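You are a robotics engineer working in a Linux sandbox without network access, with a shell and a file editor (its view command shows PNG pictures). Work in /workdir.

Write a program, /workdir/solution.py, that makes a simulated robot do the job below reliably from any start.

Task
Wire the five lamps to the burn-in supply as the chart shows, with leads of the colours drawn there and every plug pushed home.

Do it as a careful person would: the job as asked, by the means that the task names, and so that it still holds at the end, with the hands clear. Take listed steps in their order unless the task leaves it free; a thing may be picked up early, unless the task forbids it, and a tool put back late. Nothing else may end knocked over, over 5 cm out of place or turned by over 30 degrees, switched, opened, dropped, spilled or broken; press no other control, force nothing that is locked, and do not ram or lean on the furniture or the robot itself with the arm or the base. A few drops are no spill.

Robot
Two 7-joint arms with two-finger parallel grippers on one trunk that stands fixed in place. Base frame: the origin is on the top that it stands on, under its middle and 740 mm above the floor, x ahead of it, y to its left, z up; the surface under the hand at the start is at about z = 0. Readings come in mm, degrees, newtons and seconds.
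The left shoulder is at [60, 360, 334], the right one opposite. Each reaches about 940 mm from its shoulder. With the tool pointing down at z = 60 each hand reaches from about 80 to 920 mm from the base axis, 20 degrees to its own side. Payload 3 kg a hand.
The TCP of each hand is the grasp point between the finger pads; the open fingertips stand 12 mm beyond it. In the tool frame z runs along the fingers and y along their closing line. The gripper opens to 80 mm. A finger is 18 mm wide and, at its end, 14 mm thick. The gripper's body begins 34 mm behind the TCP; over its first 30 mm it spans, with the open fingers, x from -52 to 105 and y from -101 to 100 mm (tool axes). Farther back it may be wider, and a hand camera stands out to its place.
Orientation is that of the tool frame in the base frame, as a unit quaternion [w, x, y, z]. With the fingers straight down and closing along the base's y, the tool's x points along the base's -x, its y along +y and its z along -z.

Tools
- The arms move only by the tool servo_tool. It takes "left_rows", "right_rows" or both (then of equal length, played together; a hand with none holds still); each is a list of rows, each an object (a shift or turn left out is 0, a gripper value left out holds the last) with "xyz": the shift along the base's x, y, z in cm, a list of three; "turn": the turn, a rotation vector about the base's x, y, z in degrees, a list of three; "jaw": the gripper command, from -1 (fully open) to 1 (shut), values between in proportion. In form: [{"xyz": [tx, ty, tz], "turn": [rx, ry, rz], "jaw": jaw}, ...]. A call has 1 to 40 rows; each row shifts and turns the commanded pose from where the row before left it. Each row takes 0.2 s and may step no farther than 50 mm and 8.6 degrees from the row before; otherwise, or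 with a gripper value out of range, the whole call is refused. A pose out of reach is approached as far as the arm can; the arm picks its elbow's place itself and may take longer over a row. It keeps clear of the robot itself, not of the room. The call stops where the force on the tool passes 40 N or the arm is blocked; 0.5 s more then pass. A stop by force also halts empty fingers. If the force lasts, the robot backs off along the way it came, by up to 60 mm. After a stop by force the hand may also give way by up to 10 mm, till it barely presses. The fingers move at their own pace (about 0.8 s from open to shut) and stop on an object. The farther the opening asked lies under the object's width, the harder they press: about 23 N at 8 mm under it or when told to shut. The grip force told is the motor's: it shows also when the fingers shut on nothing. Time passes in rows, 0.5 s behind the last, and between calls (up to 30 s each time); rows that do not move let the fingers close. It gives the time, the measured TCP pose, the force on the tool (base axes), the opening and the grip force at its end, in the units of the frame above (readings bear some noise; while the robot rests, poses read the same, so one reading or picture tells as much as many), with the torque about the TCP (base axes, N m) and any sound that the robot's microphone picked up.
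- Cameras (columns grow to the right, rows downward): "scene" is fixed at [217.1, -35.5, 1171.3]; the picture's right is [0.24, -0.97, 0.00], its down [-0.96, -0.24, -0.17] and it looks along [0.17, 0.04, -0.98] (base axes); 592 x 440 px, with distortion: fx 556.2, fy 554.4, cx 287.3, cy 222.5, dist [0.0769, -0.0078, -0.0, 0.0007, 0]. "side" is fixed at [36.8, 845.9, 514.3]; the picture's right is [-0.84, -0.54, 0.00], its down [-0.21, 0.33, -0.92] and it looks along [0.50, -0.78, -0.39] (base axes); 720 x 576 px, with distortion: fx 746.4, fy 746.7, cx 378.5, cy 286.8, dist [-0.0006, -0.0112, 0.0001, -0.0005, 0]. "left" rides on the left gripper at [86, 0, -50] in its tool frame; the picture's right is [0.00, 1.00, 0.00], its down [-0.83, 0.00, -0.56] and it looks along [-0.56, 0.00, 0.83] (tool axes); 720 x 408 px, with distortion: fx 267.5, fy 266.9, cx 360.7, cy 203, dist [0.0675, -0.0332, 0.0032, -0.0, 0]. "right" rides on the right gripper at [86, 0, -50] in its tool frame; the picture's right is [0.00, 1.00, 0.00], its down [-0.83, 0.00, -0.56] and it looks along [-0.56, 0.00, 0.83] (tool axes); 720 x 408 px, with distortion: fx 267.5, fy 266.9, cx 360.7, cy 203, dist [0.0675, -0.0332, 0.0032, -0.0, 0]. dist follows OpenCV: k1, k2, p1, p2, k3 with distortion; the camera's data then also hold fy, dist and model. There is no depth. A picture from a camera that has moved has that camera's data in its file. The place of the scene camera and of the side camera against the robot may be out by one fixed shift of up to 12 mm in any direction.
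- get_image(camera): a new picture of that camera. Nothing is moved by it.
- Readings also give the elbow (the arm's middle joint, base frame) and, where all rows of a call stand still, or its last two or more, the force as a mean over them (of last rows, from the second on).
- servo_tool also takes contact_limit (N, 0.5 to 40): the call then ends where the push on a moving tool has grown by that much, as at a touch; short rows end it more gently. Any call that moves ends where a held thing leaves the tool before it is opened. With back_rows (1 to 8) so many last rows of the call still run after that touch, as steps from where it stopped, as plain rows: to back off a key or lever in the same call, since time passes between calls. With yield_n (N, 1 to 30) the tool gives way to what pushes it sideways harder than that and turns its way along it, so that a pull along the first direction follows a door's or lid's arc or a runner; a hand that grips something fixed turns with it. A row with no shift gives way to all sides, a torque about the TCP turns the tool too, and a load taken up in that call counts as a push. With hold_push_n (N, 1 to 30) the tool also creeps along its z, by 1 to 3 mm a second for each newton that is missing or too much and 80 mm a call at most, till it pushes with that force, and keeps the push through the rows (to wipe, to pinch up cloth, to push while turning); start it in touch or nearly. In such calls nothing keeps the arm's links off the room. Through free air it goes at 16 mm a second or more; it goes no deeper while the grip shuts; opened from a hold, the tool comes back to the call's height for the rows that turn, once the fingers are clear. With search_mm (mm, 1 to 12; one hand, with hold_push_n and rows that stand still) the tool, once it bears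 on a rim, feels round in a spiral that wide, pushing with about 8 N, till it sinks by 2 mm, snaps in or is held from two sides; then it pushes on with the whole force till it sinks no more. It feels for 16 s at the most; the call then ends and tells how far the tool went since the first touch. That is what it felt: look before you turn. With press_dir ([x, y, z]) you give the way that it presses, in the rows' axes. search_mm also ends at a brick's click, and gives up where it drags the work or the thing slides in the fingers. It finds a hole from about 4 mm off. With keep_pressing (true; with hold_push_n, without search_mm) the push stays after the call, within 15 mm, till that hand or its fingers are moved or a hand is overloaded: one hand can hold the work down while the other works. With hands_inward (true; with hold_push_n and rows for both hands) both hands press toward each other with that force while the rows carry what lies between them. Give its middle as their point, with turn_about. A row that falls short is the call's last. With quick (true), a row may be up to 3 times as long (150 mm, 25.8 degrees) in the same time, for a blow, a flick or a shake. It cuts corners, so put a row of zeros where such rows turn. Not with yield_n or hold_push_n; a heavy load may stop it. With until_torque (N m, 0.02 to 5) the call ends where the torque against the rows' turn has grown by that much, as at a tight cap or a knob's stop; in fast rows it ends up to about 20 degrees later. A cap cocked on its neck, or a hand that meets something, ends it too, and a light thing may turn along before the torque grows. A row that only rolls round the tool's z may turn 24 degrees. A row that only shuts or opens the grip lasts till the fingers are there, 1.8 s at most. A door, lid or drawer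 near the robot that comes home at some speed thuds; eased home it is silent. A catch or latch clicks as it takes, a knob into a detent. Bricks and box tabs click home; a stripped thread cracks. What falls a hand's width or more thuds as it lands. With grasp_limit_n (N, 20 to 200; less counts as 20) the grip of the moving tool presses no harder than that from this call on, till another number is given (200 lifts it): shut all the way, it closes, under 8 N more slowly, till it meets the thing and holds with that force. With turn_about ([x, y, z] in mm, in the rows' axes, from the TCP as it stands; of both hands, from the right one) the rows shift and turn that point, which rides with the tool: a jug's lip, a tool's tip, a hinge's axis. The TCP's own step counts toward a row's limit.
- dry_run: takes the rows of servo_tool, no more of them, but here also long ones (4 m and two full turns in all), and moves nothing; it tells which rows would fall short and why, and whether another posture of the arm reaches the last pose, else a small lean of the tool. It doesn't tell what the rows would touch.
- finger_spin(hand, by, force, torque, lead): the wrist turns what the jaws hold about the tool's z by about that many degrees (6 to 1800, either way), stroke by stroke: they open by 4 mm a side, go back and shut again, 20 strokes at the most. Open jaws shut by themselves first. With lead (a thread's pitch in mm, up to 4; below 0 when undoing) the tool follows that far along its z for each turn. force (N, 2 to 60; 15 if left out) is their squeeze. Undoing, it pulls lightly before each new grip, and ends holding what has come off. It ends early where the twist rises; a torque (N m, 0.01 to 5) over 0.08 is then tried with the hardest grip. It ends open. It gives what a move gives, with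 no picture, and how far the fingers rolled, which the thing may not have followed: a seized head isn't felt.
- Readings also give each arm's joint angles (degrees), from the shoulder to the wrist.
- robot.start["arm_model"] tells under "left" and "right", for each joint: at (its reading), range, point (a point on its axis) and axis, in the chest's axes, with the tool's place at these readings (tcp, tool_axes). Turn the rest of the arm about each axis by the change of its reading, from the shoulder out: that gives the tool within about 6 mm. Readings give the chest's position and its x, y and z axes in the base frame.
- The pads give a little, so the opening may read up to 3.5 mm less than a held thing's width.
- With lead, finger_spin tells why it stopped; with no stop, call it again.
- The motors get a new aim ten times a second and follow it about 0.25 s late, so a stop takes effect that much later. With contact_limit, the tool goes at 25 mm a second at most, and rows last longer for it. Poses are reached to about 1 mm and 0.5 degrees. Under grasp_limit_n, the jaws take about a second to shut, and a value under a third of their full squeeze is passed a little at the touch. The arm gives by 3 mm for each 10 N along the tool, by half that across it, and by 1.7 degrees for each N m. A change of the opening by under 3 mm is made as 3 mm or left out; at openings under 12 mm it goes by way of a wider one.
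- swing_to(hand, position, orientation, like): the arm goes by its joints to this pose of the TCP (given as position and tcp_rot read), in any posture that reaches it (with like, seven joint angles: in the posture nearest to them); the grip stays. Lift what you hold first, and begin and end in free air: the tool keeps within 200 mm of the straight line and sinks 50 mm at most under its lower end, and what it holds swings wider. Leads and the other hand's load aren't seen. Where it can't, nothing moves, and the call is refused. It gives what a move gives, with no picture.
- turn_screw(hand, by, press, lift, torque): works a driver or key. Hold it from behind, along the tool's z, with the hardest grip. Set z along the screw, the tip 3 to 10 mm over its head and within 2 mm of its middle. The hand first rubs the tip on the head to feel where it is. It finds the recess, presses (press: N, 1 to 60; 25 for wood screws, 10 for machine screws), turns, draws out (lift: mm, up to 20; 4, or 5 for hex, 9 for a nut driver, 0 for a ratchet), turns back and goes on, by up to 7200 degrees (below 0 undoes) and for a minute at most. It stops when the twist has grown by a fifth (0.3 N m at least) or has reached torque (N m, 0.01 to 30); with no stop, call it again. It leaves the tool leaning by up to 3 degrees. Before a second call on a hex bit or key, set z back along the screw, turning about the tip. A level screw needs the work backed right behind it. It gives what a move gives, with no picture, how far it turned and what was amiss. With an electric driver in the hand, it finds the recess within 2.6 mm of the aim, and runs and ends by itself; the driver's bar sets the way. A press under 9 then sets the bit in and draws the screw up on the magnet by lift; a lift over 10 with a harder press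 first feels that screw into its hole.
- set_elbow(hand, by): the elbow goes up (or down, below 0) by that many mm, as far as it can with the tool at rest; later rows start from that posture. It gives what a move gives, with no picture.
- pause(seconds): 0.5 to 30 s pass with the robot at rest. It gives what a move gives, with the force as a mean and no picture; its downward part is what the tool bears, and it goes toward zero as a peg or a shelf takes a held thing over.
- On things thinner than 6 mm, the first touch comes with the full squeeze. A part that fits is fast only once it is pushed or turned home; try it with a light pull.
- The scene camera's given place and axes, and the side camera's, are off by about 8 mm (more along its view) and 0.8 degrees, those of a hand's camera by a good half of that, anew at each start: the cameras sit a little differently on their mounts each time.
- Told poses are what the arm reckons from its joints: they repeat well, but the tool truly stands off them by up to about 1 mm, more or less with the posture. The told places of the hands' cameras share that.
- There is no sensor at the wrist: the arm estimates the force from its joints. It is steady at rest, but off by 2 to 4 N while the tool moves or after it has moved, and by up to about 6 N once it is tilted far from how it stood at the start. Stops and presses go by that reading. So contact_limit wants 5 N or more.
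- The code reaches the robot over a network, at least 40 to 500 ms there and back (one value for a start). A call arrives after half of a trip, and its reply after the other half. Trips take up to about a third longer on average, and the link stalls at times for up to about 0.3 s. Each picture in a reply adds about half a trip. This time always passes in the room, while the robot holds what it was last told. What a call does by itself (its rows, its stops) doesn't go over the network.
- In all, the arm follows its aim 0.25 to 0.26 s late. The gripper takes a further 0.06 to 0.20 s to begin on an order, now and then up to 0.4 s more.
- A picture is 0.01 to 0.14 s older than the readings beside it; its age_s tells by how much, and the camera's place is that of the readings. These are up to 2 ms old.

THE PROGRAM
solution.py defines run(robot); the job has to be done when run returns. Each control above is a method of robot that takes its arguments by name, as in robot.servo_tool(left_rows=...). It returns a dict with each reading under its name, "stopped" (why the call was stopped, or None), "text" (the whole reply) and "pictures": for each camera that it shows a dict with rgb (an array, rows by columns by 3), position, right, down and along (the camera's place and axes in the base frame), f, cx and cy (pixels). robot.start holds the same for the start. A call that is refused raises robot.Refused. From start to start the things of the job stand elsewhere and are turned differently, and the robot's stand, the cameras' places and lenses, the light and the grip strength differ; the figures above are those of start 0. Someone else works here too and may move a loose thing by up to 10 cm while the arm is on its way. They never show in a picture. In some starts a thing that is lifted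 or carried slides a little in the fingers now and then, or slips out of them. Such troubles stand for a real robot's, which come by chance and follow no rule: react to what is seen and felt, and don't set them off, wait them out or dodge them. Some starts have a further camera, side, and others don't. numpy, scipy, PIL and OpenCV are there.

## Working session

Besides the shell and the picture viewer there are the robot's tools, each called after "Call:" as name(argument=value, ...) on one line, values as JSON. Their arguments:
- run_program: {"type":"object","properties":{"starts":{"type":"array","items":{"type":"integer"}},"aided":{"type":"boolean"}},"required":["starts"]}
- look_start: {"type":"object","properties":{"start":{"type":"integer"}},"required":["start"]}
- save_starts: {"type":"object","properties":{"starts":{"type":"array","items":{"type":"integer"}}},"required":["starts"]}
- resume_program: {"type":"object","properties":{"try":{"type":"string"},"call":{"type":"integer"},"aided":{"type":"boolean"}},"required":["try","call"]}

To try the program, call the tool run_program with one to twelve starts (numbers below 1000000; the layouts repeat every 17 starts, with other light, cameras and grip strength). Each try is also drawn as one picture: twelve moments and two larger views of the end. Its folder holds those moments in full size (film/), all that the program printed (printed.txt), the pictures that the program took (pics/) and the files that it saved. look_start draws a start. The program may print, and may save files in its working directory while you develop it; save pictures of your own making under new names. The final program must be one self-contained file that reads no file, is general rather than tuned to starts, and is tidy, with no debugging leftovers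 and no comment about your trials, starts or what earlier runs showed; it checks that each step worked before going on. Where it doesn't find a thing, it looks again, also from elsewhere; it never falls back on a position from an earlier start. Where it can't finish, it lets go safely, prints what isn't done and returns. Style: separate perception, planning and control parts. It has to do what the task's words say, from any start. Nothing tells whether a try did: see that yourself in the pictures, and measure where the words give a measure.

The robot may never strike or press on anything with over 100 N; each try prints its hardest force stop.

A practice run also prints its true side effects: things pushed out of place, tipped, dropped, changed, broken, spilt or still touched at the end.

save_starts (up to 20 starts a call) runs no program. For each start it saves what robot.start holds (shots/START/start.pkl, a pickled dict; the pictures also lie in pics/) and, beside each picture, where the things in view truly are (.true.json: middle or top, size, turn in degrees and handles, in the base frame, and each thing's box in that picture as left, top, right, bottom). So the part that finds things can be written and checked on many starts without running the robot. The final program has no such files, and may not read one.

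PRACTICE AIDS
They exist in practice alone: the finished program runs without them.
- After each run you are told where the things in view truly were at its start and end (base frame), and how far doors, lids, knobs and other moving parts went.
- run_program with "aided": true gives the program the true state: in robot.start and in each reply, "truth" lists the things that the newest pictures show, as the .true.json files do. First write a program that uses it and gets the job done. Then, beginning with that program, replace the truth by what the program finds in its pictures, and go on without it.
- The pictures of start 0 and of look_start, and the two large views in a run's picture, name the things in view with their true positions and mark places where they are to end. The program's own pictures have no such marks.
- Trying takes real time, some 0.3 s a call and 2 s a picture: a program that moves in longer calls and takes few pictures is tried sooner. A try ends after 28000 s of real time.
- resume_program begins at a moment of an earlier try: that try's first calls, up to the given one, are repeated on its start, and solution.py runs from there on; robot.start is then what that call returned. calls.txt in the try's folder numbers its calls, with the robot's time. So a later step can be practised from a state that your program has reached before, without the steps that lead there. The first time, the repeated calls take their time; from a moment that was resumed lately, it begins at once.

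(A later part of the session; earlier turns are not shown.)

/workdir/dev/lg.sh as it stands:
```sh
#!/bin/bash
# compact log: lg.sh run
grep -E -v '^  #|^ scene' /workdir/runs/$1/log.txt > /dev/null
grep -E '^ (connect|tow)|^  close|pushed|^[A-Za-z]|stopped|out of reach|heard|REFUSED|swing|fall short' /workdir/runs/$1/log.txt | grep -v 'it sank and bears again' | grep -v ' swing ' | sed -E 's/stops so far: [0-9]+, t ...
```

```bash
cd /workdir; cat src/20_plan.py
```

```text
class Hold(namedtuple("Hold", "colour hand pose opening cost place yaw plug ahead", defaults=(0.0,))):
    """A hand's hold on what lies at a place, along a yaw: a plug, or a cable with the nearer plug so far ahead."""


Task = namedtuple("Task", "cost hold way spot landing")
VARIANTS = sorted((abs(aside) / 20 + abs(skew) / 15, aside, skew)
                  for aside in (0, 8, -8, 16, -16, 25, -25) for skew in (0, 12, -12, 24, -24))


def lattice(xs, ys, zs):
    return np.array([[x, y, z] for x in xs for y in ys for z in zs], float)


HAND_POINTS = np.vstack([
    lattice((-30, 0, 30), np.linspace(-101, 101, 11), (-34, -70, -135)),
    lattice((-52,), (-40, 0, 40), (-36, -70, -110)),
    lattice((55, 80, 105), (-18, 18), (-34, -70)),
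    [70 * heading(yaw) - z * UP for yaw in range(0, 360, 45) for z in (170, 250)]])


def hand_clearance(poses, solids, opening=GRASP_OPENING):
    """For each pose, how far the hand stays from the solids."""
    half = opening / 2
    shape = np.vstack([HAND_POINTS, lattice((-9, 9), (-half - 14, -half, half, half + 14), (11, -8)),
                       lattice((-11, 11), (-half - 26, half + 26), (-22,))])
    points = np.array([shape @ pose.axes.T + pose.xyz for pose in poses]).reshape(-1, len(shape), 3)
    return np.min([solid.clearance(points).min(axis=1) for solid in solids], axis=0)


def from_shoulder(hand, pose):
    """Range, bearing and height of the wrist from the shoulder."""
    offset = pose.xyz - WRIST * pose.axes[:, 2] - SHOULDER * [1, SIDE[hand], 1]
    return np.hypot(*offset[:2]), bearing(offset), offset[2]


def wound(hand, pose):
    """The same pose, with its yaw counted the way round that this wrist can turn."""
    azimuth = from_shoulder(hand, pose)[1]
    return pose._replace(yaw=azimuth + SIDE[hand] * (wrap(SIDE[hand] * (pose.yaw - azimuth) + 45) - 45))


def reach_margin(hand, pose):
    """Roughly by how many mm a pose, and the way down to it, lie within the arm's range."""
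    distance, azimuth, height = from_shoulder(hand, pose)
    twist = SIDE[hand] * (wound(hand, pose).yaw - azimuth)
    folded = np.hypot(max(distance - 88, 0), max(height, 0)) - 192
    stretched = 700 - np.hypot(distance - 88, max(abs(height), 150))
    across = np.interp(distance, [450, 650], [85, 72]) + SIDE[hand] * azimuth
    return min(folded, distance - 200, stretched, 2 * (twist + 200), 2 * (105 - twist), 8 * across, 4 * (95 - abs(azimuth)))


def arc(hand, start, goal):
    """Poses from start to goal that go round the shoulder and not across it."""
    shoulder = SHOULDER * [1, SIDE[hand], 0]
    first, last = (np.array([np.hypot(*(pose.xyz - shoulder)[:2]), bearing(pose.xyz - shoulder), pose.xyz[2],
                             pose.yaw, pose.pitch]) for pose in (start, goal))
    count = int(max(np.linalg.norm(goal.xyz - start.xyz) / 110, abs(goal.yaw - start.yaw) / 31)) + 1
    return [Pose(shoulder + distance * heading(azimuth) + z * UP, yaw, pitch)
            for distance, azimuth, z, yaw, pitch in np.linspace(first, last, count + 1)[1:]]


def ascent(hand, pose, height):
    """Poses that rise from a pose to a height, bearing away from the other arm's shoulder near the top."""
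    away = (pose.xyz - SHOULDER * [1, -SIDE[hand], 1]) * [1, 1, 0]
    lack = SHOULDER_BERTH - np.linalg.norm(away)
    if lack <= 0 or height <= OVER_LAMPS:
        return [pose.at_height(height)]
    clear = pose.shifted(lack * away / np.linalg.norm(away))
    return [pose.at_height(max(OVER_LAMPS, pose.xyz[2])), clear.at_height(max(OVER_LAMPS + 60, pose.xyz[2])), clear.at_height(height)]


def retraced(way, place):
    """The poses of a way that come before a place on it, the last one first."""
    gaps = [np.linalg.norm(line(start.xyz, goal.xyz) - place, axis=1).min() for start, goal in zip(way, way[1:])]
    return way[int(np.argmin(gaps or [0]))::-1]


def crowding(pose, opening, marks):
    """How many marks lie where the fingers would come down and close."""
    local = Frame(*pose.xyz[:2], pose.yaw).local(marks)
    return int(((np.abs(local[:, 0]) < 13) & (np.abs(local[:, 1]) < opening / 2 + 16)).sum())


def grasp_pose(xyz, yaw):
    return Pose(np.r_[(xyz - GRASP_BEHIND * heading(yaw))[:2], GRASP_HEIGHT], yaw)


def pinch_pose(xyz, yaw, pitch):
    """The pose in which the fingers' lowest edge stands just over the table at a place."""
    tip = np.array([-8.0 * np.sign(pitch), 0.0, 12.0])
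    return Pose(np.r_[xyz[:2], 1.0] - Pose(xyz, yaw, pitch).axes @ tip, yaw, pitch)


def outline(plug):
    along = line(plug.xyz - PLUG_BACK * heading(plug.yaw), plug.xyz + 20 * heading(plug.yaw), 3.0)
    return np.vstack([along + side * heading(plug.yaw + 90) for side in (-5, 5)])


def bend_side(scene, plug):
    """1 where the lead bends round to the plug's left, -1 where to its right."""
    local = Frame(*plug.xyz[:2], plug.yaw).local(scene.cable_of(plug))
    steps = np.diff(local[:, :2], axis=0)
    if len(steps) < 40:
        return np.sign(np.median(Frame(*plug.xyz[:2], plug.yaw).local(scene.marks[plug.colour])[:, 1]))
    return -np.sign(np.sum(wrap(np.diff([bearing(step) for step in steps]))[20:45]))


class Planner:
    """Chooses what to take hold of and where to put it."""

    def __init__(self, supplies, chart, wiring):
        self.supplies, self.wiring = supplies, wiring
        self.supply = supplies["left"]
        self.fixed = supply_solids(self.supply) + [chart_solid(chart)] + ROBOT_SOLIDS
        self.in_socket = {(colour, row): Solid(self.supply.world(self.socket(colour, row) + box((-42, -9, -9), (0, 9, 9))))
                          for colour in COLOURS for row in SOCKETS}
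        self.plugged = []
        self.failures = []
        self.used_spots = []
        self.on_top = None
        self.stuck = []

    def socket(self, colour, row):
        return SOCKETS[row][self.wiring[colour][row]]

    def solids(self):
        return self.fixed + [self.in_socket[end] for end in self.plugged]

    def next_row(self, colour):
        return "lamp" if (colour, "supply") in self.plugged else "supply"

    def undone(self):
        return [colour for colour in COLOURS if any((colour, row) not in self.plugged for row in SOCKETS)]

    def blockers(self, colour):
        """The other leads whose supply sockets are still empty and lie under this one's finished loop."""
        first, last = sorted(self.wiring[colour].values())
        return [lead for lead in COLOURS if lead != colour and (lead, "supply") not in self.plugged
                and first <= self.wiring[lead]["supply"] <= last]

    def waits(self, colour):
        """0 if a lead could be wired straight through, 1 if it would wait for others that can, else 2."""
        filled, blockers = {colour}, self.blockers(colour)
        for _ in COLOURS:
            filled |= {lead for lead in COLOURS if filled.issuperset(self.blockers(lead))}
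        return bool(blockers) + (not filled.issuperset(blockers))

    def begun(self):
        return [colour for colour in self.undone() if self.anchor(colour) is not None]

    def awaited(self):
        """The leads that those which are begun have to wait for, directly or not."""
        leads = set(self.begun())
        for _ in COLOURS:
            leads |= {lead for colour in leads for lead in self.blockers(colour)}
        return [colour for colour in COLOURS if colour in leads and colour not in self.begun()]

    def wanted(self, any_lead=False):
        """The leads to choose from now.

        A lamp's cable would hang in the way of the supply sockets under it, so these are filled first.
        Apart from that, a lead that is begun is finished before others are.
        """
        ready = [colour for colour in self.begun() if self.next_row(colour) == "supply" or not self.blockers(colour)]
        free = [colour for colour in self.undone() if colour not in self.begun()]
        stuck = [colour for colour in self.undone() if colour in self.stuck]
        return stuck or ready or (free if any_lead else self.awaited() or free)

    def delay(self, scene, colour):
        """The cost of doing this lead before the others. Leads that lie waiting get tangled, so few should."""
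        if colour in self.begun():
            return -6.0 * (colour == self.on_top)
        x, y, _ = self.supply.local(scene.marks[colour]).T
        in_the_way = np.sum((x > -170) & (x < 0) & (np.abs(y) < 215)) > 60
        crossed = scene.touches(colour, [lead for lead in self.undone() if lead != colour], 6.0)
        aside = bool(self.begun()) and colour not in self.awaited()
        return self.waits(colour) * (1.5 + 3 * bool(self.begun()) + 1.5 * crossed) + 5 * aside - 6 * in_the_way - 4 * (colour == self.on_top)

    def to_unplug(self, scene):
        """The end to pull out where no lead can be taken, or None: the last one laid over them, then their own."""
        leads = self.wanted()
        ends = [(colour, row) for colour, row in reversed(self.plugged)
                if (row == "lamp" or (colour, "lamp") not in self.plugged) and (colour in leads or scene.touches(colour, leads, 25.0))]
        holds = {end: self.seated_hold(*end) for end in ends}
        return min(ends, key=lambda end: (self.bad_luck(holds[end].hand, holds[end].place), end[0] not in self.stuck), default=None)

    def anchor(self, colour):
        """Where the cable leaves the lead's plugged end, or None."""
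        for row in SOCKETS:
            if (colour, row) in self.plugged:
                return self.supply.world(self.socket(colour, row) - [PLUG_FRONT + PLUG_END, 0, 0])
        return None

    def seat(self, hand, colour, back=0.0, up=0.0, row=None):
        """The hand's pose with a plug of the lead home, the next one if no row is given; or so far back and up."""
        offset = [-PLUG_FRONT - GRASP_BEHIND - back, 0, GRASP_HEIGHT - PLUG_RADIUS + up]
        supply = self.supplies[hand]
        return Pose(supply.world(self.socket(colour, row or self.next_row(colour)) + offset), supply.yaw)

    def seated_hold(self, colour, row):
        """A hold on a plug that is in its socket."""
        hand = max(HANDS, key=lambda hand: reach_margin(hand, self.seat(hand, colour, STAND_OFF, row=row)))
        pose = self.seat(hand, colour, back=4.0, row=row)
        return Hold(colour, hand, pose, GRASP_OPENING, 0.0, pose.xyz, pose.yaw, Plug(colour, pose.xyz, pose.yaw, 1.0))

    def hands_for(self, colour):
        return [hand for hand in HANDS if reach_margin(hand, self.seat(hand, colour, STAND_OFF)) > 0]

    def lookouts(self, hand, front, wide):
        """Poses from which a hand surveys its side of the table, each with the corners of the patch that it maps."""
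        (x, y, _), side = self.supply.origin, SIDE[hand]
        stops = [(pose_at(x - 60, y, 380, 0, 25), (60, y - 420), (x + 60, y + 420))] if front else []
        stops.append((pose_at(x + 50, y + 350 * side, 380, -90 * side, 20),
                      (100, y + 390 * side - 240), (730, y + 390 * side + 240)))
        if wide:
            stops.append((pose_at(x + 260, y + 250 * side, 380, 0, 25), (x, y + 250 * side - 300), (780, y + 250 * side + 300)))
            stops.append((pose_at(x + 50, y + 560 * side, 380, -90 * side, 25),
                          (60, y + 570 * side - 160), (730, y + 570 * side + 160)))
        return stops

    def bad_luck(self, hand, place):
        """How often a hold near this place has failed."""
        return sum((1.0 if hand == hold.hand else 0.5) for hold in self.failures
                   if np.linalg.norm((hold.place - place)[:2]) < 15)

    def times_laid(self, colour, spot):
        """How often this lead has been laid near a spot before."""
        return sum(lead == colour and np.linalg.norm(spot - old) < 100 for lead, old in self.used_spots)

    def ease(self, poses, hands, opening=GRASP_OPENING):
        """For each pose, by roughly how many mm the best of the hands can take it."""
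        reach = [max(reach_margin(hand, pose) for hand in hands) for pose in poses]
        return np.minimum(reach, hand_clearance(poses, self.solids(), opening) - CLEARANCE)

    def hold_at(self, scene, colour, hand, square, place, plug=None, exact=False):
        """The best hold on what lies at a place, or None. Where the square pose has no room, wide-open fingers
        come down askew or off to a side, and turn it or draw it along as they shut."""
        solids, best = self.solids(), None
        if reach_margin(hand, square) < -30 or hand_clearance([square], solids)[0] < -35:
            return None
        bodies = np.vstack([NOWHERE] + [outline(other) for other in scene.plugs if other is not plug])
        own = scene.marks[colour]
        marks = np.vstack([scene.others(colour), own[np.abs(Frame(*place[:2], square.yaw).local(own)[:, 1]) > 12]])
        for cost, aside, skew in VARIANTS:
            if best and best.cost < cost or exact and cost > 1.25:
                break
            pose = wound(hand, square._replace(yaw=square.yaw + skew).shifted(aside * heading(square.yaw + skew + 90)))
            opening = min(GRASP_OPENING + 2 * abs(aside) + abs(skew) / 3, 79)
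            reach = reach_margin(hand, pose)
            if reach < 0 or crowding(pose, opening, bodies):
                continue
            room = hand_clearance([pose], solids, opening)[0] - CLEARANCE
            if room > 0:
                clutter = crowding(pose, opening, marks)
                cost += (min(clutter / 5, 3) if plug else clutter / 3) + max(0, 1 - reach / 50) + max(0, 0.5 - room / 20)
                if not best or cost < best.cost:
                    best = Hold(colour, hand, pose, opening, cost, place, square.yaw, plug)
        return best and best._replace(cost=best.cost + 3 * self.bad_luck(hand, place))

    def grasp(self, scene, plug, hand, exact):
        """The best hold on a plug, or None. One that is to push the plug home has to be exact."""
        hold = self.hold_at(scene, plug.colour, hand, grasp_pose(plug.xyz, plug.yaw), plug.xyz, plug, exact)
        return hold and hold._replace(cost=hold.cost + 4 * (1 - plug.score))

    def pinch(self, scene, colour, hand, near, yaw, pitch):
        """The best hold on a lead's cable where it passes nearest to a place, or None."""
        piece = scene.piece(colour, near)
        if not piece:
            return None
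        middle, along, blur = piece
        hold = self.hold_at(scene, colour, hand, pinch_pose(middle, yaw + wrap(2 * (along - yaw)) / 2, pitch), middle)
        return hold and hold._replace(cost=hold.cost + 1 + abs(pitch) / 25 + 4 * max(0, blur - 0.15))

    def grasps(self, scene, colour):
        """Holds on a lead's loose plugs that the same hand can then push home, the best first."""
        free, holds = self.anchor(colour) is None, []
        for plug in scene.plugs_of(colour)[:2 if free else 1]:
            against_bend = free and bend_side(scene, plug) * self.socket(colour, "supply")[1] < 0
            options = [self.grasp(scene, plug, hand, True) for hand in self.hands_for(colour)]
            holds += [hold._replace(cost=hold.cost + 0.5 * against_bend) for hold in options if hold]
        return sorted(holds, key=lambda hold: hold.cost)

    def free_lane(self, lane):
        """Whether a lead can lie along these points: on the open table and clear of what stands on it."""
        points = lane * [1, 1, 0] + PLUG_RADIUS * UP
        return OPEN_TABLE.clearance(points).max() < 0 and min(solid.clearance(points).min() for solid in self.fixed) > 20

    def hanging_pose(self, spot):
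        """The hand's pose that hangs a lead's free plug over a spot."""
        return Pose(np.r_[spot[:2] + HANG_BEHIND * heading(self.supply.yaw)[:2], HANG_HEIGHT], self.supply.yaw)

    def parking(self, scene, hold):
        """Spots on which to lay the free plug of a lead whose other one goes to the supply; with costs, the best first.

        The cable is laid nearly taut, as a slack one curls up and draws the plug back.
        """
        socket = self.socket(hold.colour, "supply") * [0, 1, 0] + PLUG_RADIUS * UP
        tail, front = self.supply.world(socket + [[-38, 0, 0], [-120, 0, 0]])
        marks, side = cKDTree(scene.others(hold.colour)), bend_side(scene, hold.plug)
        plugs = cKDTree(np.array([plug.xyz for plug in scene.plugs if plug.colour != hold.colour]).reshape(-1, 3))
        loose = scene.tree(colour for colour in self.undone() if colour != hold.colour)
        loops = scene.tree(colour for colour in COLOURS if colour not in self.undone())
        blockers, ranked = [self.socket(lead, "supply")[1] - socket[1] for lead in self.blockers(hold.colour)], []
        for angle, length in product(np.arange(60.0, 301.0, 5.0), (340.0, 290.0, 240.0)):
            spot = tail + length * heading(self.supply.yaw + angle)
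            lane, way = line(spot, front), heading(bearing(spot - front))
            if reach_margin(hold.hand, self.hanging_pose(spot)) < 0 or not self.free_lane(lane):
                continue
            landings = [grasp_pose(spot - short * way - 12 * self.supply.axes[:, 0], bearing(way)) for short in (15, 45, 80)]
            ease = np.minimum(self.ease(landings, HANDS), 40)
            room = np.minimum(marks.query([pose.xyz for pose in landings])[0], 60)
            natural, used = side * np.sin(np.radians(angle)) > 0, self.times_laid(hold.colour, spot)
            covers, tangles = loose.query(lane)[0].min() < 15, np.sum(loops.query(lane)[0] < 30)
            passes = sum(offset * np.sin(np.radians(angle)) > 0 for offset in blockers)
            worth = (2 * ease.mean() + room.mean() + min(plugs.query(lane)[0].min(), 50) + 10 * natural + 0.5 * length
                     - 60 * used - (180 if blockers else 15) * covers - 6 * tangles - 30 * passes)
            ranked.append((max(0, 340 - worth) / 60 - worth / 1000, spot))
        return sorted(ranked, key=lambda pair: pair[0])

    def round_supply(self, hand, start, goal):
        """Poses from start to goal that lead a hanging lead past the supply's front and not over it."""
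        ends, poses = self.supply.local([start.xyz, goal.xyz]), []
        for y in np.array([-1.0, 1.0]) * np.sign(ends[1, 1] - ends[0, 1]) * SUPPLY_BERTH[1]:
            part = (y - ends[0, 1]) / (ends[1, 1] - ends[0, 1] or np.inf)
            x, _, z = ends[0] + part * (ends[1] - ends[0])
            if 0 < part < 1 and x > SUPPLY_BERTH[0]:
                poses.append(Pose(self.supply.world([SUPPLY_BERTH[0], y, z]), start.yaw + part * (goal.yaw - start.yaw),
                                  start.pitch))
        stops = [start, *(pose for pose in poses if reach_margin(hand, pose) > 0), goal]
        return [pose for leg in zip(stops, stops[1:]) for pose in arc(hand, *leg)]

    def carry_way(self, hold, spot):
        """Poses that bring a held plug over its socket, laying the other one on the spot, if any, on the way."""
        hand, over = hold.hand, self.seat(hold.hand, hold.colour, STAND_OFF, 60)
        if spot is None:
            top = hold.pose.at_height(130)
            return [top, *self.round_supply(hand, top, over)]
        rise, hanging = ascent(hand, hold.pose, HANG_HEIGHT), self.hanging_pose(spot)
        down = hanging.at_height(HANG_HEIGHT - 80)
        return [*rise, *self.round_supply(hand, rise[-1], hanging), down, *arc(hand, down, over)]

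    def connections(self, scene, colour, worst):
        """Tasks that take a plug of this lead to its socket, the best first."""
        tasks = []
        for hold in self.grasps(scene, colour):
            spots = (self.parking(scene, hold)[:4] or [(4.0, None)]) if self.anchor(colour) is None else [(0.0, None)]
            for cost, spot in spots if hold.cost < worst else []:
                way = self.carry_way(hold, spot)
                if hand_clearance(way, self.fixed).min() > 0:
                    tasks.append(Task(hold.cost + cost, hold, [*way, self.seat(hold.hand, colour, STAND_OFF)], spot, None))
        return sorted(tasks, key=lambda task: task.cost)

    def handles(self, scene, colour):
        """Holds by which a lead can be laid elsewhere: on a loose plug, or on the cable near one."""
        free = self.anchor(colour) is None
        holds = [self.grasp(scene, plug, hand, False) for plug in scene.plugs_of(colour)[:2 if free else 1] for hand in HANDS]
        for piece in filter(None, (scene.piece(colour, place) for place in thinned(scene.marks[colour], 16.0))):
            middle, yaw, _ = piece
            length, yaw = min((scene.length_to_plug(colour, middle, way), way) for way in (yaw, yaw + 180))
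            doubt = length > CABLE_LENGTH * 0.6
            if length < 45 or length > 160 and not free:
                continue
            for hand, sign, pitch in product(HANDS, (1, -1), PINCH_PITCHES):
                hold = self.pinch(scene, colour, hand, middle, yaw + 90 - 90 * sign, pitch)
                if hold:
                    holds.append(hold._replace(ahead=sign * (60.0 if doubt else length),
                                               cost=hold.cost + (3 if doubt else length / 100)))
        return sorted(filter(None, holds), key=lambda hold: hold.cost)

    def landings(self, scene, colour):
        """Poses in which a loose plug of this lead would lie well to be grasped, each with its worth."""
        anchor = self.anchor(colour)
        if anchor is None:
            poses = [pose_at(x, y, PLUG_RADIUS, yaw) for x in range(200, 551, 50)
                     for y in range(-600, 601, 50) for yaw in range(-180, 180, 30)]
            roots = [pose.xyz - 300 * heading(pose.yaw) for pose in poses]
        else:
            tail = anchor * [1, 1, 0] + PLUG_RADIUS * UP
            front = self.supply.world([-120, self.supply.local(tail)[1], PLUG_RADIUS])
            spots = [tail + length * heading(self.supply.yaw + angle)
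                     for angle in range(60, 301, 10) for length in (320, 280, 240)]
            poses, roots = [Pose(spot, bearing(spot - front)) for spot in spots], [front] * len(spots)
        ease = self.ease([grasp_pose(pose.xyz, pose.yaw) for pose in poses], self.hands_for(colour))
        marks = cKDTree(scene.others(colour))
        plugs = cKDTree(np.array([plug.xyz for plug in scene.plugs if plug.colour != colour]).reshape(-1, 3))
        found = []
        for pose, root, margin in zip(poses, roots, ease):
            lane = line(pose.xyz, root)
            if margin > 0 and scene.seen(pose.xyz[None])[0] and self.free_lane(lane):
                gaps = marks.query(lane)[0]
                found.append((2 * min(margin, 40) + 1.5 * min(gaps[0], 50) + min(plugs.query(lane)[0].min(), 40)
                              - 2 * (gaps < 15).sum() - 40 * self.times_laid(colour, pose.xyz), pose))
        return found

    def laying_way(self, hold, start, landing):
        """Poses that lift a hold and lay the lead out so that its nearer plug comes down at the landing; or none."""
        hand, slack, way = hold.hand, abs(hold.ahead), heading(landing.yaw)
        place = landing.xyz - max(slack - CABLE_RECOIL, 0) * way
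        goal = wound(hand, Pose(np.r_[place[:2], hold.pose.xyz[2] + 1], landing.yaw + 180 * (hold.ahead < 0), hold.pose.pitch))
        dangling = goal.shifted(0.9 * max(slack - 60, 0) * way + max(slack, 40) * UP)
        anchor = self.anchor(hold.colour)
        if anchor is None:
            height = max(HANG_HEIGHT - slack, dangling.xyz[2])
            over = dangling.shifted(-0.8 * (height - dangling.xyz[2]) * way).at_height(height)
        else:
            over = dangling.at_height(max(dangling.xyz[2], TOW_HEIGHT))
        if min(reach_margin(hand, pose) for pose in (over, dangling, goal)) < 10:
            return []
        rise = ascent(hand, start, over.xyz[2])
        poses = [*rise, *self.round_supply(hand, rise[-1], over), *arc(hand, over, dangling), goal]
        if anchor is not None:
            tether = max(CABLE_LENGTH - slack - 20, np.linalg.norm(start.xyz - anchor) + 15)
            if max(np.linalg.norm(pose.xyz - anchor) for pose in poses) > tether:
                return []
        return poses if hand_clearance(poses[1:], self.solids()).min() > 0 else []

    def layings(self, hold, start, landings):
        """Landings with the ways to them, the best first."""
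        def worth(entry):
            value, pose = entry
            twist = wound(hold.hand, pose._replace(yaw=pose.yaw + 180 * (hold.ahead < 0))).yaw - start.yaw
            return value - 0.05 * np.linalg.norm(pose.xyz - start.xyz) - 0.15 * abs(twist)

        for entry in sorted(landings, key=worth, reverse=True):
            way = self.laying_way(hold, start, entry[1])
            if way:
                yield worth(entry), entry[1], way

    def moves(self, scene, colour, worst):
        """Tasks that lay this lead out afresh, the best first."""
        holds = [hold for hold in self.handles(scene, colour) if hold.cost < worst + 1]
        landings = self.landings(scene, colour) if holds else []
        for first in range(0, min(len(holds), 48), 12):
            options = [(25 * hold.cost - worth, Task(hold.cost + MOVING_COST, hold, way, None, landing))
                       for hold in holds[first:first + 12]
                       for worth, landing, way in islice(self.layings(hold, hold.pose, landings), 2)]
            yield from (task for _, task in sorted(options, key=lambda option: option[0]))

    def tasks(self, scene, worst, any_lead):
        """What can be done now, the most promising first."""
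        def ranked(colour):
            delay = self.delay(scene, colour)
            for task in chain(self.connections(scene, colour, worst), self.moves(scene, colour, worst)):
                yield task._replace(cost=task.cost + delay)

        return merge(*map(ranked, self.wanted(any_lead)), key=lambda task: task.cost)
```

```bash
cd /workdir; cat src/30_arms.py; cat dev/debug.py; cat dev/build.sh
```

```text
class Arms:
    """Moves the hands, keeps their commanded poses and takes their pictures."""

    def __init__(self, robot):
        self.robot = robot
        self.state = robot.start
        self.mounts = {hand: np.zeros(6) for hand in HANDS}
        self.aim, self.aim_axes = {}, {}
        self.heard = Counter()
        for hand in HANDS:
            self.adopt(hand)

    def position(self, hand):
        return np.array(self.state[hand + "_position"], float)

    def axes(self, hand):
        w, x, y, z = self.state[hand + "_tcp_rot"]
        return Rotation.from_quat([x, y, z, w]).as_matrix()

    def opening(self, hand):
        return self.state[hand + "_gripper_width"]

    def force(self, hand):
        return np.linalg.norm(self.state[hand + "_contact_force"])

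    def adopt(self, hand):
        """Take the measured pose as the commanded one."""
        axes = self.axes(hand)
        yaw, pitch, _ = Rotation.from_matrix(axes @ FINGERS_DOWN).as_euler("ZYX", degrees=True)
        self.aim[hand] = wound(hand, Pose(self.position(hand), yaw, pitch))
        self.aim_axes[hand] = axes

    def note(self, reply):
        self.state = reply
        for report in reply["text"].splitlines():
            if report.startswith("heard"):
                self.heard.update(re.findall("snap|pop", report))

    def steps(self, hand, poses, stride, spin):
        """Rows through the poses, each with the pose at which it ends."""
        start, axes, steps = self.aim[hand], self.aim_axes[hand], []
        for goal in poses:
            shift = np.asarray(goal.xyz, float) - start.xyz
            yaw, pitch = goal.yaw - start.yaw, goal.pitch - start.pitch
            count = int(np.ceil(max(np.linalg.norm(shift) / stride, np.hypot(yaw, pitch) / spin, 1e-6)))
            for part in np.arange(1, count + 1) / count:
                pose = Pose(start.xyz + part * shift, start.yaw + part * yaw, start.pitch + part * pitch)
                rotation = Rotation.from_matrix(pose.axes @ axes.T).as_rotvec(degrees=True)
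                rows = int(np.linalg.norm(rotation) / (spin + 0.5)) + 1
                steps += [({"xyz": (shift / count / rows / 10).tolist(), "turn": (rotation / rows).tolist()}, pose)] * rows
                axes = pose.axes
            start = goal
        return steps

    def can(self, hand, *poses):
        """Whether the arm could go through the poses from where it is."""
        steps = self.steps(hand, poses, 150.0, 32.0)[:40]
        try:
            return "fall short" not in self.robot.dry_run(**{hand + "_rows": [row for row, _ in steps]})["text"]
        except self.robot.Refused:
            return True

    def move(self, hand, *poses, opening=None, stride=40.0, spin=8.0, rest=1, **options):
        """Go through the poses. Tells whether the hand got there without being stopped."""
        steps = self.steps(hand, poses, stride, spin)
        steps += [({"xyz": [0, 0, 0]}, poses[-1] if poses else self.aim[hand])] * rest
        jaw = {} if opening is None else {"jaw": 1 - opening / 40.0}
        for first in range(0, len(steps), 40):
            batch = steps[first:first + 40]
            self.note(self.robot.servo_tool(**{hand + "_rows": [{**row, **jaw} for row, _ in batch]}, **options))
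            goal = batch[-1][1]
            if self.state["stopped"] or any(words in self.state["text"] for words in ("out of reach", "is now the measured")):
                self.adopt(hand)
                return False
            self.aim[hand], self.aim_axes[hand] = goal, goal.axes
        if np.linalg.norm(self.position(hand) - self.aim[hand].xyz) > 3 and self.force(hand) < 5:
            self.adopt(hand)
        return True

    def press(self, hand, direction, force, *poses, **options):
        """Push with a force along a direction, while going through the poses."""
        self.move(hand, *poses, hold_push_n=force, press_dir=direction.tolist(), **options)
        self.adopt(hand)

    def way_to(self, hand, goal):
        """Poses that lead up, over everything on the table and down to a goal."""
        start, goal = self.aim[hand], wound(hand, goal)
        up, down = (ascent(hand, pose, max(pose.xyz[2], TRAVEL_HEIGHT)) for pose in (start, goal))
        return [*up, *arc(hand, up[-1], down[-1]), *down[-2::-1], goal]

    def travel(self, hand, goal, opening=None):
        """Take an empty hand to a pose; from a fresh posture if it falls short."""
        self.park(other(hand))
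        if self.move(hand, *self.way_to(hand, goal), opening=opening):
            return True
        self.park(hand)
        return self.move(hand, *self.way_to(hand, goal), opening=opening)

    def park(self, hand):
        """Swing an arm out to its own side, elbow up."""
        side = SIDE[hand]
        place = Pose(np.array([170.0, 770.0 * side, 560.0]), 30.0 * side)
        if np.linalg.norm(self.aim[hand].xyz - place.xyz) < 10:
            return
        if self.aim[hand].xyz[2] < TRAVEL_HEIGHT + 10:
            self.move(hand, *ascent(hand, self.aim[hand], TRAVEL_HEIGHT + 20))
        x, y, z, w = Rotation.from_matrix(place.axes).as_quat()
        try:
            self.note(self.robot.swing_to(hand=hand, position=place.xyz.tolist(), orientation=[w, x, y, z],
                                          like=[-75, -25, 0, 110, 0, 95, -45]))
            self.adopt(hand)
        except self.robot.Refused:
            self.move(hand, *self.way_to(hand, place))

    def raise_elbow(self, hand):
        with suppress(self.robot.Refused):
            self.note(self.robot.set_elbow(hand=hand, by=300))

    def look(self, hand):
        picture = self.robot.get_image(camera=hand)["pictures"][hand]
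        return View(picture, self.mounts[hand])



# ---------------- development hooks ----------------
import pickle as _pickle, time as _time, traceback as _tb
_LOG = []
import builtins as _b
_F = []
def print(*a, **k):
    if not _F: _F.append(open('log.txt', 'w'))
    _b.print(*a, file=_F[0], flush=True)
    if a and not str(a[0]).startswith(' '): _b.print(*a)
class _Spy:
    def __init__(s, robot):
        s._r = robot; s.start = robot.start; s.Refused = robot.Refused; s.n = 0; s.last = robot.start
    def __getattr__(s, name):
        f = getattr(s._r, name)
        def call(**kw):
            s.n += 1
            try:
                r = f(**kw)
            except s.Refused as e:
                print(f'  #{s.n} {name} REFUSED {e}'); raise
            if name == 'get_image':
                cam = kw['camera']; p = dict(r['pictures'][cam])
                p['png'] = cv2.imencode('.png', p.pop('rgb'))[1]
                _LOG.append(dict(n=s.n, cam=cam, pic=p, truth=r.get('truth'), state={k: v for k, v in s.last.items() if k.startswith(('left', 'right'))}, tag=_TAG[0], by='/'.join(f.name for f in _tb.extract_stack()[-5:-2])))
                print(f'  #{s.n} image {cam} shot{len(_LOG)-1}')
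            elif name == 'dry_run':
                print(f'  #{s.n} dry', r['text'][:170].replace('\n', ' | '))
            else:
                s.last = r
                if r['stopped'] and r['stopped'] not in _SEEN: _SEEN.add(r['stopped']); print('  STOPPED', repr(r['stopped']))
                h = kw.get('hand') or ('left' if 'left_rows' in kw else 'right')
                ex = [l for l in r['text'].split('\n') if not l.startswith(('left_', 'right_', 'chest', 'clock', 'truth', 'left joints', 'right joints'))]
                print(f"  #{s.n} {name[:5]} {h[0]} t={r['clock']:.0f} p={r[h+'_position']} F={r[h+'_contact_force']} w={r[h+'_gripper_width']} j={[round(j) for j in r[h+'_joint angles']]}", *ex)
            return r
        return call
_TAG = [""]; _SEEN = set()
np.set_printoptions(precision=1, suppress=True, legacy="1.25")
_run = run
def run(robot):
    t = _time.time()
    try:
        _run(_Spy(robot))
    finally:
        _pickle.dump(_LOG, open('shots.pkl', 'wb'))
        print('real time', round(_time.time() - t), 'cpu', round(_time.process_time()))
#!/bin/bash
# build.sh [extra files...]
cd /workdir; cat src/*.py "$@" > solution.py; python3 -c "import ast;ast.parse(open('/workdir/solution.py').read())"; cat src/*.py > dev/lib.py
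```

```bash
cd /workdir; cat src/10_view.py src/11_supply.py src/12_chart.py src/13_leads.py src/14_scene.py
```

```text
class View:
    """A picture with its camera."""

    def __init__(self, picture, mount=np.zeros(6)):
        self.picture = picture
        self.rgb = picture["rgb"]
        told = np.array([picture["right"], picture["down"], picture["along"]], float).T
        self.position = np.asarray(picture["position"], float) + told @ mount[:3]
        self.axes = told @ Rotation.from_rotvec(mount[3:], degrees=True).as_matrix()
        self.focal = np.array([picture["f"], picture.get("fy", picture["f"])], float)
        self.centre = np.array([picture["cx"], picture["cy"]], float)
        self.dist = np.asarray(picture.get("dist", np.zeros(5)), float)
        self.finger_row = self.project(picture["position"] + told @ FINGERTIP_FROM_CAMERA)[1] - 4

    def project(self, points):
        """Pixels of base-frame points; far outside the picture for points out of view."""
        seen = (np.asarray(points, float) - self.position) @ self.axes
        depth = np.maximum(seen[..., 2], 1e-3)
        x, y = seen[..., 0] / depth, seen[..., 1] / depth
        k1, k2, p1, p2, k3 = self.dist
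        r2 = np.minimum(x * x + y * y, 3.0)
        gain = 1 + r2 * (k1 + r2 * (k2 + r2 * k3))
        bent = np.stack([x * gain + 2 * p1 * x * y + p2 * (r2 + 2 * x * x),
                         y * gain + p1 * (r2 + 2 * y * y) + 2 * p2 * x * y], -1)
        bent = np.where((r2 < 3.0)[..., None], bent, 10.0)
        return bent * self.focal + self.centre

    def rays(self, pixels):
        matrix = np.array([[self.focal[0], 0, self.centre[0]], [0, self.focal[1], self.centre[1]], [0, 0, 1]])
        flat = cv2.undistortPointsIter(np.asarray(pixels, float).reshape(-1, 1, 2), matrix, self.dist,
                                       None, None, (3, 40, 1e-8)).reshape(-1, 2)
        rays = np.c_[flat, np.ones(len(flat))] @ self.axes.T
        return rays / np.linalg.norm(rays, axis=1, keepdims=True)

    def shows(self, points, border=3):
        pixels = self.project(points)
        size = np.array(self.rgb.shape[1::-1])
        return np.all((pixels > border) & (pixels < size - 1 - border), axis=-1)

    def sample(self, points, image=None):
        """Values of the picture, or of an image like it, at a 2-D array of points."""
        image = self.rgb.astype(np.float32) if image is None else image
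        pixels = self.project(points).astype(np.float32)
        return cv2.remap(image, pixels[..., 0], pixels[..., 1], cv2.INTER_LINEAR)


def grid(origin, u_axis, v_axis, u_values, v_values):
    """Points of a plane; rows run along u, columns along v."""
    return (np.asarray(origin, float) + np.asarray(u_values)[:, None, None] * u_axis
            + np.asarray(v_values)[None, :, None] * v_axis)


def ring_match(image, step, radius, band):
    """Correlation at each pixel with a disc's rim, bright inside."""
    half = int(np.ceil((radius + band) / step))
    r = np.hypot(*np.mgrid[-half:half + 1, -half:half + 1]) * step
    ring = (np.abs(r - radius) <= band).astype(np.float32)
    ring /= ring.sum()
    shape = np.clip((radius - r) / (0.5 * band) + 0.5, 0, 1)
    shape = (shape - (shape * ring).sum())
    kernel = (shape * ring / np.sqrt((shape ** 2 * ring).sum())).astype(np.float32)
    mean = cv2.filter2D(image, -1, ring)
    spread = np.sqrt(np.maximum(cv2.filter2D(image * image, -1, ring) - mean * mean, 0) + 9.0)
    return cv2.filter2D(image, -1, kernel) / spread


def find_row(view, height, pitch, matcher):
    """The frame of the best row of five marks at that height, and its score."""
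    step = 2.0
    xs, ys = np.arange(200.0, 950.0, step), np.arange(-700.0, 700.0, step)
    match = matcher(view.sample(grid([0, 0, height], heading(0), heading(90), xs, ys)), step)
    best = (None, 0.0)
    for yaw in np.arange(-45.0, 45.1, 1.0):
        moved = [cv2.warpAffine(match, np.array([[1, 0, -d[1]], [0, 1, -d[0]]]), match.shape[::-1])
                 for d in np.arange(-2, 3)[:, None] * pitch * heading(yaw + 90) / step]
        score = 0.7 * np.mean(moved, axis=0) + 0.3 * np.min(moved, axis=0)
        i, j = np.unravel_index(score.argmax(), score.shape)
        if score[i, j] > best[1]:
            best = (Frame(xs[i], ys[j], yaw), score[i, j])
    return best


def find_supply(view):
    """The supply's rough frame from its row of five lenses, or None."""
    def lenses(rgb, step):
        return ring_match(np.ascontiguousarray(rgb[..., 2]), step, LENS_RADIUS + 2, 9.0)

    row, score = find_row(view, LENS_Z, SOCKET_PITCH, lenses)
    return Frame(*row.world([-LENS_X, 0, 0])[:2], row.yaw) if score > 0.5 else None


def find_socket(view, supply, socket, reach):
    """Where on its face a socket shows, within reach of where it is expected; or None."""
    place = supply.world(socket)
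    sight = place - view.position
    if not view.shows(place, 12) or sight @ supply.axes[:, 0] < 0.45 * np.linalg.norm(sight):
        return None
    step, rim = 0.33, 30
    span = np.arange(-int(reach / step) - rim, int(reach / step) + rim + 1) * step
    points = grid(place, supply.axes[:, 1], UP, span, span)
    red = np.ascontiguousarray(view.sample(points)[..., 0])
    match = -ring_match(red, step, SOCKET_RADIUS, 2.4)[rim:-rim, rim:-rim]
    i, j = np.unravel_index(match.argmax(), match.shape)
    if match[i, j] < 0.85 or min(i, j) == 0 or max(i, j) == len(match) - 1:
        return None
    di, dj = ((a - c) / (2 * (a - 2 * b + c)) for a, b, c in (match[i - 1:i + 2, j], match[i, j - 1:j + 2]))
    return points[i + rim, j + rim] + step * (di * supply.axes[:, 1] + dj * UP)


def calibrate(pictures, supply):
    """Fit one hand camera's mount and the supply's frame to the sockets in its pictures."""
    sockets = np.vstack(list(SOCKETS.values()))
    guess = np.r_[np.zeros(6), supply.origin[:2], supply.yaw]
    for reach in (20.0, 6.0, 3.0):
        mount, supply = guess[:6], Frame(*guess[6:])
        sightings = []
        for picture in pictures:
            view = View(picture, mount)
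            found = [(socket, find_socket(view, supply, socket, reach)) for socket in sockets]
            found = [(socket, view.project(place)) for socket, place in found if place is not None]
            if len(found) >= 2:
                sightings.append((picture, *map(np.array, zip(*found))))
        if len(sightings) < 3:
            return None

        def misses(values):
            frame = Frame(*values[6:])
            errors = [(View(picture, values[:6]).project(frame.world(points)) - pixels).ravel()
                      for picture, points, pixels in sightings]
            return np.concatenate(errors + [values[:3] / 20, values[3:6] / 2])

        fit = least_squares(misses, guess, loss="soft_l1", f_scale=0.5)
        guess = fit.x
    errors = np.abs(fit.fun[:-6])
    if len(errors) < 30 or np.median(errors) > 0.8:
        return None
    return guess[:6], Frame(*guess[6:])


def amber(rgb):
    """How much like the chart's lamp tiles each colour is."""
    r, g, b = np.moveaxis(rgb, -1, 0)
    return np.clip(np.minimum(r - b, 2.5 * (g - b)) / (r + g + b + 30), 0.0, 0.4)


def find_chart(view):
    """The chart's frame, at the foot of its middle column, from its row of lamp tiles; or None."""
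    def tiles(rgb, step):
        likeness = amber(rgb)
        return cv2.GaussianBlur(likeness, None, 12 / step) - cv2.GaussianBlur(likeness, None, 35 / step)

    middle = on_chart(0.0, CHART_TILES)
    row, _ = find_row(view, middle[2], CHART_PITCH, tiles)
    if row is None:
        return None
    along, up = np.meshgrid(np.arange(-175.0, 176.0, 2.0), np.arange(-34.0, 35.0, 2.0))
    off_column = np.abs(along - CHART_PITCH * np.clip(np.round(along / CHART_PITCH), -2, 2))
    reach = np.maximum(off_column, np.abs(up))
    likeness = cv2.GaussianBlur(amber(view.rgb.astype(np.float32)), None, 1.5)
    points = on_chart(along, up + CHART_TILES)

    def misfit(values):
        seen = view.sample(Frame(*values).world(points), likeness)
        return seen[reach > 26].mean() - seen[(reach > 15) & (reach < 24)].mean()

    guess = np.r_[row.world(-middle)[:2], row.yaw]
    fit = minimize(misfit, guess, method="Nelder-Mead",
                   options={"initial_simplex": guess + np.vstack([np.zeros(3), np.diag([8, 8, 3])]), "xatol": 0.1})
    return Frame(*fit.x) if fit.fun < -0.1 else None


def nearest_hue(ratio):
    """The index in COLOURS of the hue of colours given as ratios to their background."""
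    hue = np.degrees(np.arctan2(ratio[..., 2] - ratio[..., 1], ratio[..., 0] - ratio[..., 1]))
    return np.abs(wrap(hue[..., None] - HUES)).argmin(axis=-1)


def read_chart(view, chart):
    """For each lead colour, the index of its socket in each row; None unless all ten ends read well."""
    wiring = {colour: {} for colour in COLOURS}
    for row, height in CHART_STUBS.items():
        for index in range(5):
            along, up = np.meshgrid(CHART_PITCH * (2 - index) + np.arange(-16.0, 17.0), height + np.arange(-6.0, 7.0))
            points = chart.world(on_chart(along, up))
            across = np.median(view.sample(points), axis=0)
            ratio = across / np.maximum(np.percentile(across, 75, axis=0), 1)
            ink = ratio[np.convolve(ratio.min(axis=1), np.ones(3), "valid").argmin() + 1]
            if not view.shows(points).all() or ink.min() > 0.6:
                return None
            grey = np.ptp(ink) < 0.18 * (1 - ink.min())
            wiring["black" if grey else COLOURS[nearest_hue(ink)]][row] = index
    return wiring if all(len(ends) == 2 for ends in wiring.values()) else None


Plug = namedtuple("Plug", "colour xyz yaw score")


def plug_template(sight):
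    """Points round a plug, in the level plane of its axis, and weights: positive on its outline's inside."""
    along, across = np.meshgrid(np.arange(-35.5, 26.0), np.arange(-15.5, 16.0))
    points = np.stack([along, across, 0 * along], -1).reshape(-1, 3)
    ray = points[:, None] + np.linspace(-7, 7, 15)[:, None] * sight / sight[2]
    x, r = ray[..., 0], np.hypot(ray[..., 1], ray[..., 2])
    body = np.maximum(r - PLUG_RADIUS, np.maximum(x - PLUG_FRONT, -PLUG_BACK - x))
    tail = np.maximum(r - np.interp(x, [-PLUG_END - 1, -PLUG_END, -PLUG_BACK], [2.0, 2.7, 4.2]), x)
    outside = np.minimum(body, tail).min(axis=1)
    weights = np.clip(-outside, -1, 1)[outside < 4]
    return points[outside < 4], weights / weights[weights > 0].sum()


class TableMap:
    """What one picture shows of the leads, as a top-down map with a layer for each colour."""

    def __init__(self, view, low, high, step, solids, height=PLUG_RADIUS):
        self.eye, self.low, self.step = view.position, np.asarray(low[:2], float), step
        self.points = grid([0, 0, height], heading(0), heading(90),
                           np.arange(low[0], high[0], step), np.arange(low[1], high[1], step))
        self.seen = view.shows(self.points) & (view.project(self.points)[..., 1] < view.finger_row)
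        for solid in solids:
            self.seen[self.seen] = ~solid.hides(view.position, self.points[self.seen], 3.0)
        rgb = view.sample(self.points)
        ratio = rgb / np.maximum(np.median(rgb[self.seen], axis=0), 1) if self.seen.any() else np.ones_like(rgb)
        ratio = cv2.GaussianBlur(ratio, None, 0.6)
        saturation = np.ptp(ratio, axis=-1) / (ratio.mean(axis=-1) + 0.1)
        hue = nearest_hue(ratio)
        self.layers = {colour: np.clip(1.2 * saturation / level - 0.7, 0, 1) * (hue == index) * self.seen
                       for index, (colour, level) in enumerate(zip(COLOURS, EDGE_SATURATIONS))}
        light = ratio.max(axis=-1)
        disc = cv2.getStructuringElement(cv2.MORPH_ELLIPSE, (2 * int(15 / step) + 1,) * 2)
        around = cv2.dilate(np.minimum(light, 1.1) * self.seen, disc)
        around = cv2.erode(np.where(self.seen, around, 9).astype(np.float32), disc)
        shade, plain = light / np.maximum(around, 0.15), np.clip(1 - 2 * sum(self.layers.values()), 0, 1) * self.seen
        self.layers["black"] = np.clip((0.72 - shade) / 0.32, 0, 1) * plain
        self.shadowless = {**self.layers, "black": np.clip((0.56 - shade) / 0.2, 0, 1) * plain}
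        self.soft = {colour: cv2.GaussianBlur(layer, None, 1.5 / step) for colour, layer in self.layers.items()}
        self.thick = {colour: cv2.GaussianBlur(layer, None, 4.0 / step) for colour, layer in self.layers.items()}

    def values(self, image, points):
        cells = (np.asarray(points)[..., :2] - self.low) / self.step
        return map_coordinates(image, np.moveaxis(cells, -1, 0), order=1)

    def marks(self, colour):
        """The places that show this colour."""
        return self.points[self.layers[colour] > (0.65 if colour == "black" else 0.3)]

    def plugs(self, colour):
        """The plugs of this colour."""
        thick, found = self.thick[colour].copy(), []
        for _ in range(6):
            if thick.max() < 0.6:
                break
            place = self.points[np.unravel_index(thick.argmax(), thick.shape)]
            plug = self.fit_plug(colour, place)
            thick[np.linalg.norm(self.points - place, axis=-1) < 12] = 0
            if plug.score > 0.66 and all(np.linalg.norm(plug.xyz - other.xyz) > 10 for other in found):
                found.append(plug)
                thick[np.linalg.norm(self.points - plug.xyz, axis=-1) < 22] = 0
        return found

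    def fit_plug(self, colour, place):
        def misfit(values, template):
            return -self.values(self.shadowless[colour], Frame(*values).world(template[0])) @ template[1]

        starts = [np.r_[(place + shift * heading(yaw))[:2], yaw] for yaw in range(-180, 180, 15) for shift in (-7, 0, 7)]
        best, fits = min(starts, key=lambda values: misfit(values, PLUG_FROM_ABOVE)), []
        for guess in (best, best + [0, 0, 180]):
            template = plug_template((place - self.eye) @ turn("z", guess[2]))
            simplex = guess + np.vstack([np.zeros(3), np.diag([3, 3, 6])])
            fits.append(minimize(misfit, guess, args=(template,), method="Nelder-Mead",
                                 options={"initial_simplex": simplex, "xatol": 0.1, "fatol": 1e-3}))
        fit = min(fits, key=lambda fit: fit.fun)
        return Plug(colour, np.r_[fit.x[:2], place[2]], wrap(fit.x[2]), -fit.fun)


PLUG_FROM_ABOVE = plug_template(UP)


def seat_cover(view, supply, row, index, colour):
    """How fully a socket's place is covered by a plug of this colour, seen from above."""
    socket = SOCKETS[row][index]
    middle = supply.world([-40, 0, 0])
    table = TableMap(view, middle - [160, 220, 0], middle + [160, 220, 0], 1.0, [], socket[2])
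    body = supply.world(grid(socket, -heading(0), heading(90), np.arange(6.0, 25.0), np.arange(-4.0, 5.0)))
    return float(table.values(table.layers[colour], body).mean())


class Scene:
    """The loose plugs and the cables that some maps show together."""

    def __init__(self, maps, supply):
        self.maps, self.plugs = maps, []
        for plug in sorted((plug for table in maps for colour in COLOURS for plug in table.plugs(colour)),
                           key=lambda plug: -plug.score):
            if all(other.colour != plug.colour or np.linalg.norm(other.xyz - plug.xyz) > 12 for other in self.plugs):
                self.plugs.append(plug)
        self.marks = {colour: thinned(np.vstack([table.marks(colour) for table in maps])) for colour in COLOURS}
        coloured = cKDTree(np.vstack([self.marks[colour] for colour in COLOURS[:-1]]))
        x, y, _ = supply.local(self.marks["black"]).T
        power_cord = (x > 165) & (y > -450) & (y < 150)
        self.marks["black"] = self.marks["black"][~power_cord & (coloured.query(self.marks["black"])[0] > SHADOW_WIDTH)]

    def plugs_of(self, colour):
        return [plug for plug in self.plugs if plug.colour == colour][:2]

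    def others(self, colour):
        """The marks of all leads but this one."""
        return np.vstack([self.marks[other] for other in COLOURS if other != colour])

    def tree(self, colours):
        """The marks of some leads, ready for asking how far off they lie."""
        return cKDTree(np.vstack([NOWHERE] + [self.marks[colour] for colour in colours]))

    def touches(self, colour, others, gap):
        """Whether a lead comes within a gap of some others."""
        return bool(np.sum(self.tree(others).query(self.marks[colour])[0] < gap) > 3)

    def seen(self, points):
        return np.max([table.values(table.seen.astype(np.float32), points) for table in self.maps], axis=0) > 0.5

    def strength(self, colour, points):
        return np.max([table.values(table.soft[colour], points) for table in self.maps], axis=0)

    def trace(self, colour, start, yaw):
        """Points along a cable, TRACE_STEP apart, followed straight on through crossings."""
        bends, ahead = np.arange(-36.0, 37.0, 4.0), np.arange(2.0, 25.0, 2.0)
        weights = np.exp(-ahead / 12) / np.exp(-ahead / 12).sum()
        path = [np.asarray(start, float)]
        while len(path) < CABLE_LENGTH / TRACE_STEP:
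            ways = np.array([heading(yaw + bend) for bend in bends])
            support = self.strength(colour, path[-1] + ways[:, None] * ahead[:, None]) @ weights
            best = (support * (1 - (bends / 70) ** 2)).argmax()
            if support[best] < 0.1:
                break
            yaw += bends[best]
            path.append(path[-1] + TRACE_STEP * ways[best])

    def cable_of(self, plug):
        return self.trace(plug.colour, plug.xyz - PLUG_END * heading(plug.yaw), plug.yaw + 180)

    def piece(self, colour, near):
        """The middle and bearing of the cable where it passes a place, and how unlike a line it is there; or None."""
        marks = self.marks[colour]
        gaps = np.linalg.norm((marks - near)[:, :2], axis=1)
        if not len(marks) or gaps.min() > 25:
            return None
        piece = marks[np.linalg.norm(marks - marks[gaps.argmin()], axis=1) < 12]
        if len(piece) < 8:
            return None
        spread, axes = np.linalg.eigh(np.cov(piece[:, :2].T))
        return piece.mean(axis=0), bearing(axes[:, 1]), spread[0] / spread[1]

    def length_to_plug(self, colour, start, yaw):
        """How far it is along a cable to the middle of a plug; infinite where none shows."""
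        path = self.trace(colour, start, yaw)
        thick = np.max([table.values(table.thick[colour], path) for table in self.maps], axis=0) > 0.74
        return thick.argmax() * TRACE_STEP + PLUG_RADIUS if thick.any() else np.inf


def thinned(points, cell=2.0):
    return points[np.unique(np.round(points[:, :2] / cell), axis=0, return_index=True)[1]]


def line(start, end, pitch=12.0):
    return np.linspace(start, end, int(np.linalg.norm(end - start) / pitch) + 2)
```

```bash
cd /workdir; ls; ls runs 2>/dev/null | tail -30; cat dev/lq.sh; cat dev/x_lift.py; cat dev/mkres.py | head -60
```

```text
dev
pics
runs
shots
solution.py
src
start0
v
026_start7
026_start9
027_start43
027_start45
027_start48
027_start49
027_start50
027_start51
027_start52
027_start53
027_start54
027_start55
027_start56
027_start57
028_start55
029_start55
030_start43
031_start58
031_start59
031_start60
031_start61
031_start62
031_start63
031_start64
031_start65
031_start66
031_start67
031_start71
031_start72
032_start71
#!/bin/bash
/workdir/dev/lg.sh $1 ${2:-150} | grep -v "^ close '" | grep -v 'set_e\|heard: snap\|pushed again\|p=\[[^]]*, 1[0-9]\.[0-9]\] .*changed by\|^ #.* dry ' | sed -E 's/ j=\[[^]]*\]//; s/stopped in row [0-9]+ \([a-z ]*\): //; s/\(\[/[/g; s/\]\)/]/g' | awk '/^ (connect|tow)|^UNPLUG/{n++} {print}'


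def run(robot):
    arms = Arms(robot); hand = min(HANDS, key=lambda h: arms.position(h)[2]); ims = []
    def snap(tag):
        r = robot._r.get_image(camera="side" if "side" in robot.start["pictures"] else "scene")
        a = list(r["pictures"].values())[0]["rgb"].copy(); cv2.putText(a, tag, (4, 16), 0, .6, (255, 255, 0), 2); ims.append(a)
        print(tag, [(t["name"], t["centre"]) for t in r["truth"] if t["centre"][2] > 14 and "chart" not in t["name"]])
    for z in (250, 350, 440, 520, 600, 660):
        arms.move(hand, arms.aim[hand].at_height(z), contact_limit=12); snap(str(z))
    cv2.imwrite("lift.png", np.vstack([np.hstack(ims[:3]), np.hstack(ims[3:])])[..., ::-1])
# mkres.py RUN:CALL ... -> x_state.py : resumed(robot) gives a Job as it stood at that call
from replay import *; import sys
out={}
for a in sys.argv[1:]:
    run,call=a.split(':'); call=int(call); plan,m,L,scene,n=replay(run)
    v=View([s for s in L if 'study_chart' in s['by']][-1]['pic']); ch=find_chart(v); pl=[]; clock=None
    for l in open(f'/workdir/runs/{run}/log.txt'):
        k=re.match(r'  #(\d+)',l)
        if k and int(k[1])>call: break
        t=re.search(r' t=(\d+)',l)
        if t: clock=int(t[1])
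        if l.startswith('   pushed ') and l.strip().endswith(' 1'):
            c=l.split()[1]; pl.append((c,'lamp' if (c,'supply') in pl else 'supply'))
    f=lambda F:(float(F.origin[0]),float(F.origin[1]),float(F.yaw))
    out[clock]=({h:m[h].tolist() for h in HANDS},{h:f(plan.supplies[h]) for h in HANDS},f(ch),plan.wiring,pl)
open('x_state.py','w').write(f'''

_STATES = {out!r}
def resumed(robot):
    mounts, sups, chart, wiring, plugged = _STATES[min(_STATES, key=lambda t: abs(t - robot.start["clock"]))]
    job = Job(robot)
    job.arms.mounts = {{h: np.array(m) for h, m in mounts.items()}}
    job.plan = Planner({{h: Frame(*s) for h, s in sups.items()}}, Frame(*chart), wiring)
    job.plan.plugged = list(plugged)
    job.last_hand = min(HANDS, key=lambda h: abs(job.arms.position(h)[1]))
    return job
''')
print(list(out))
```

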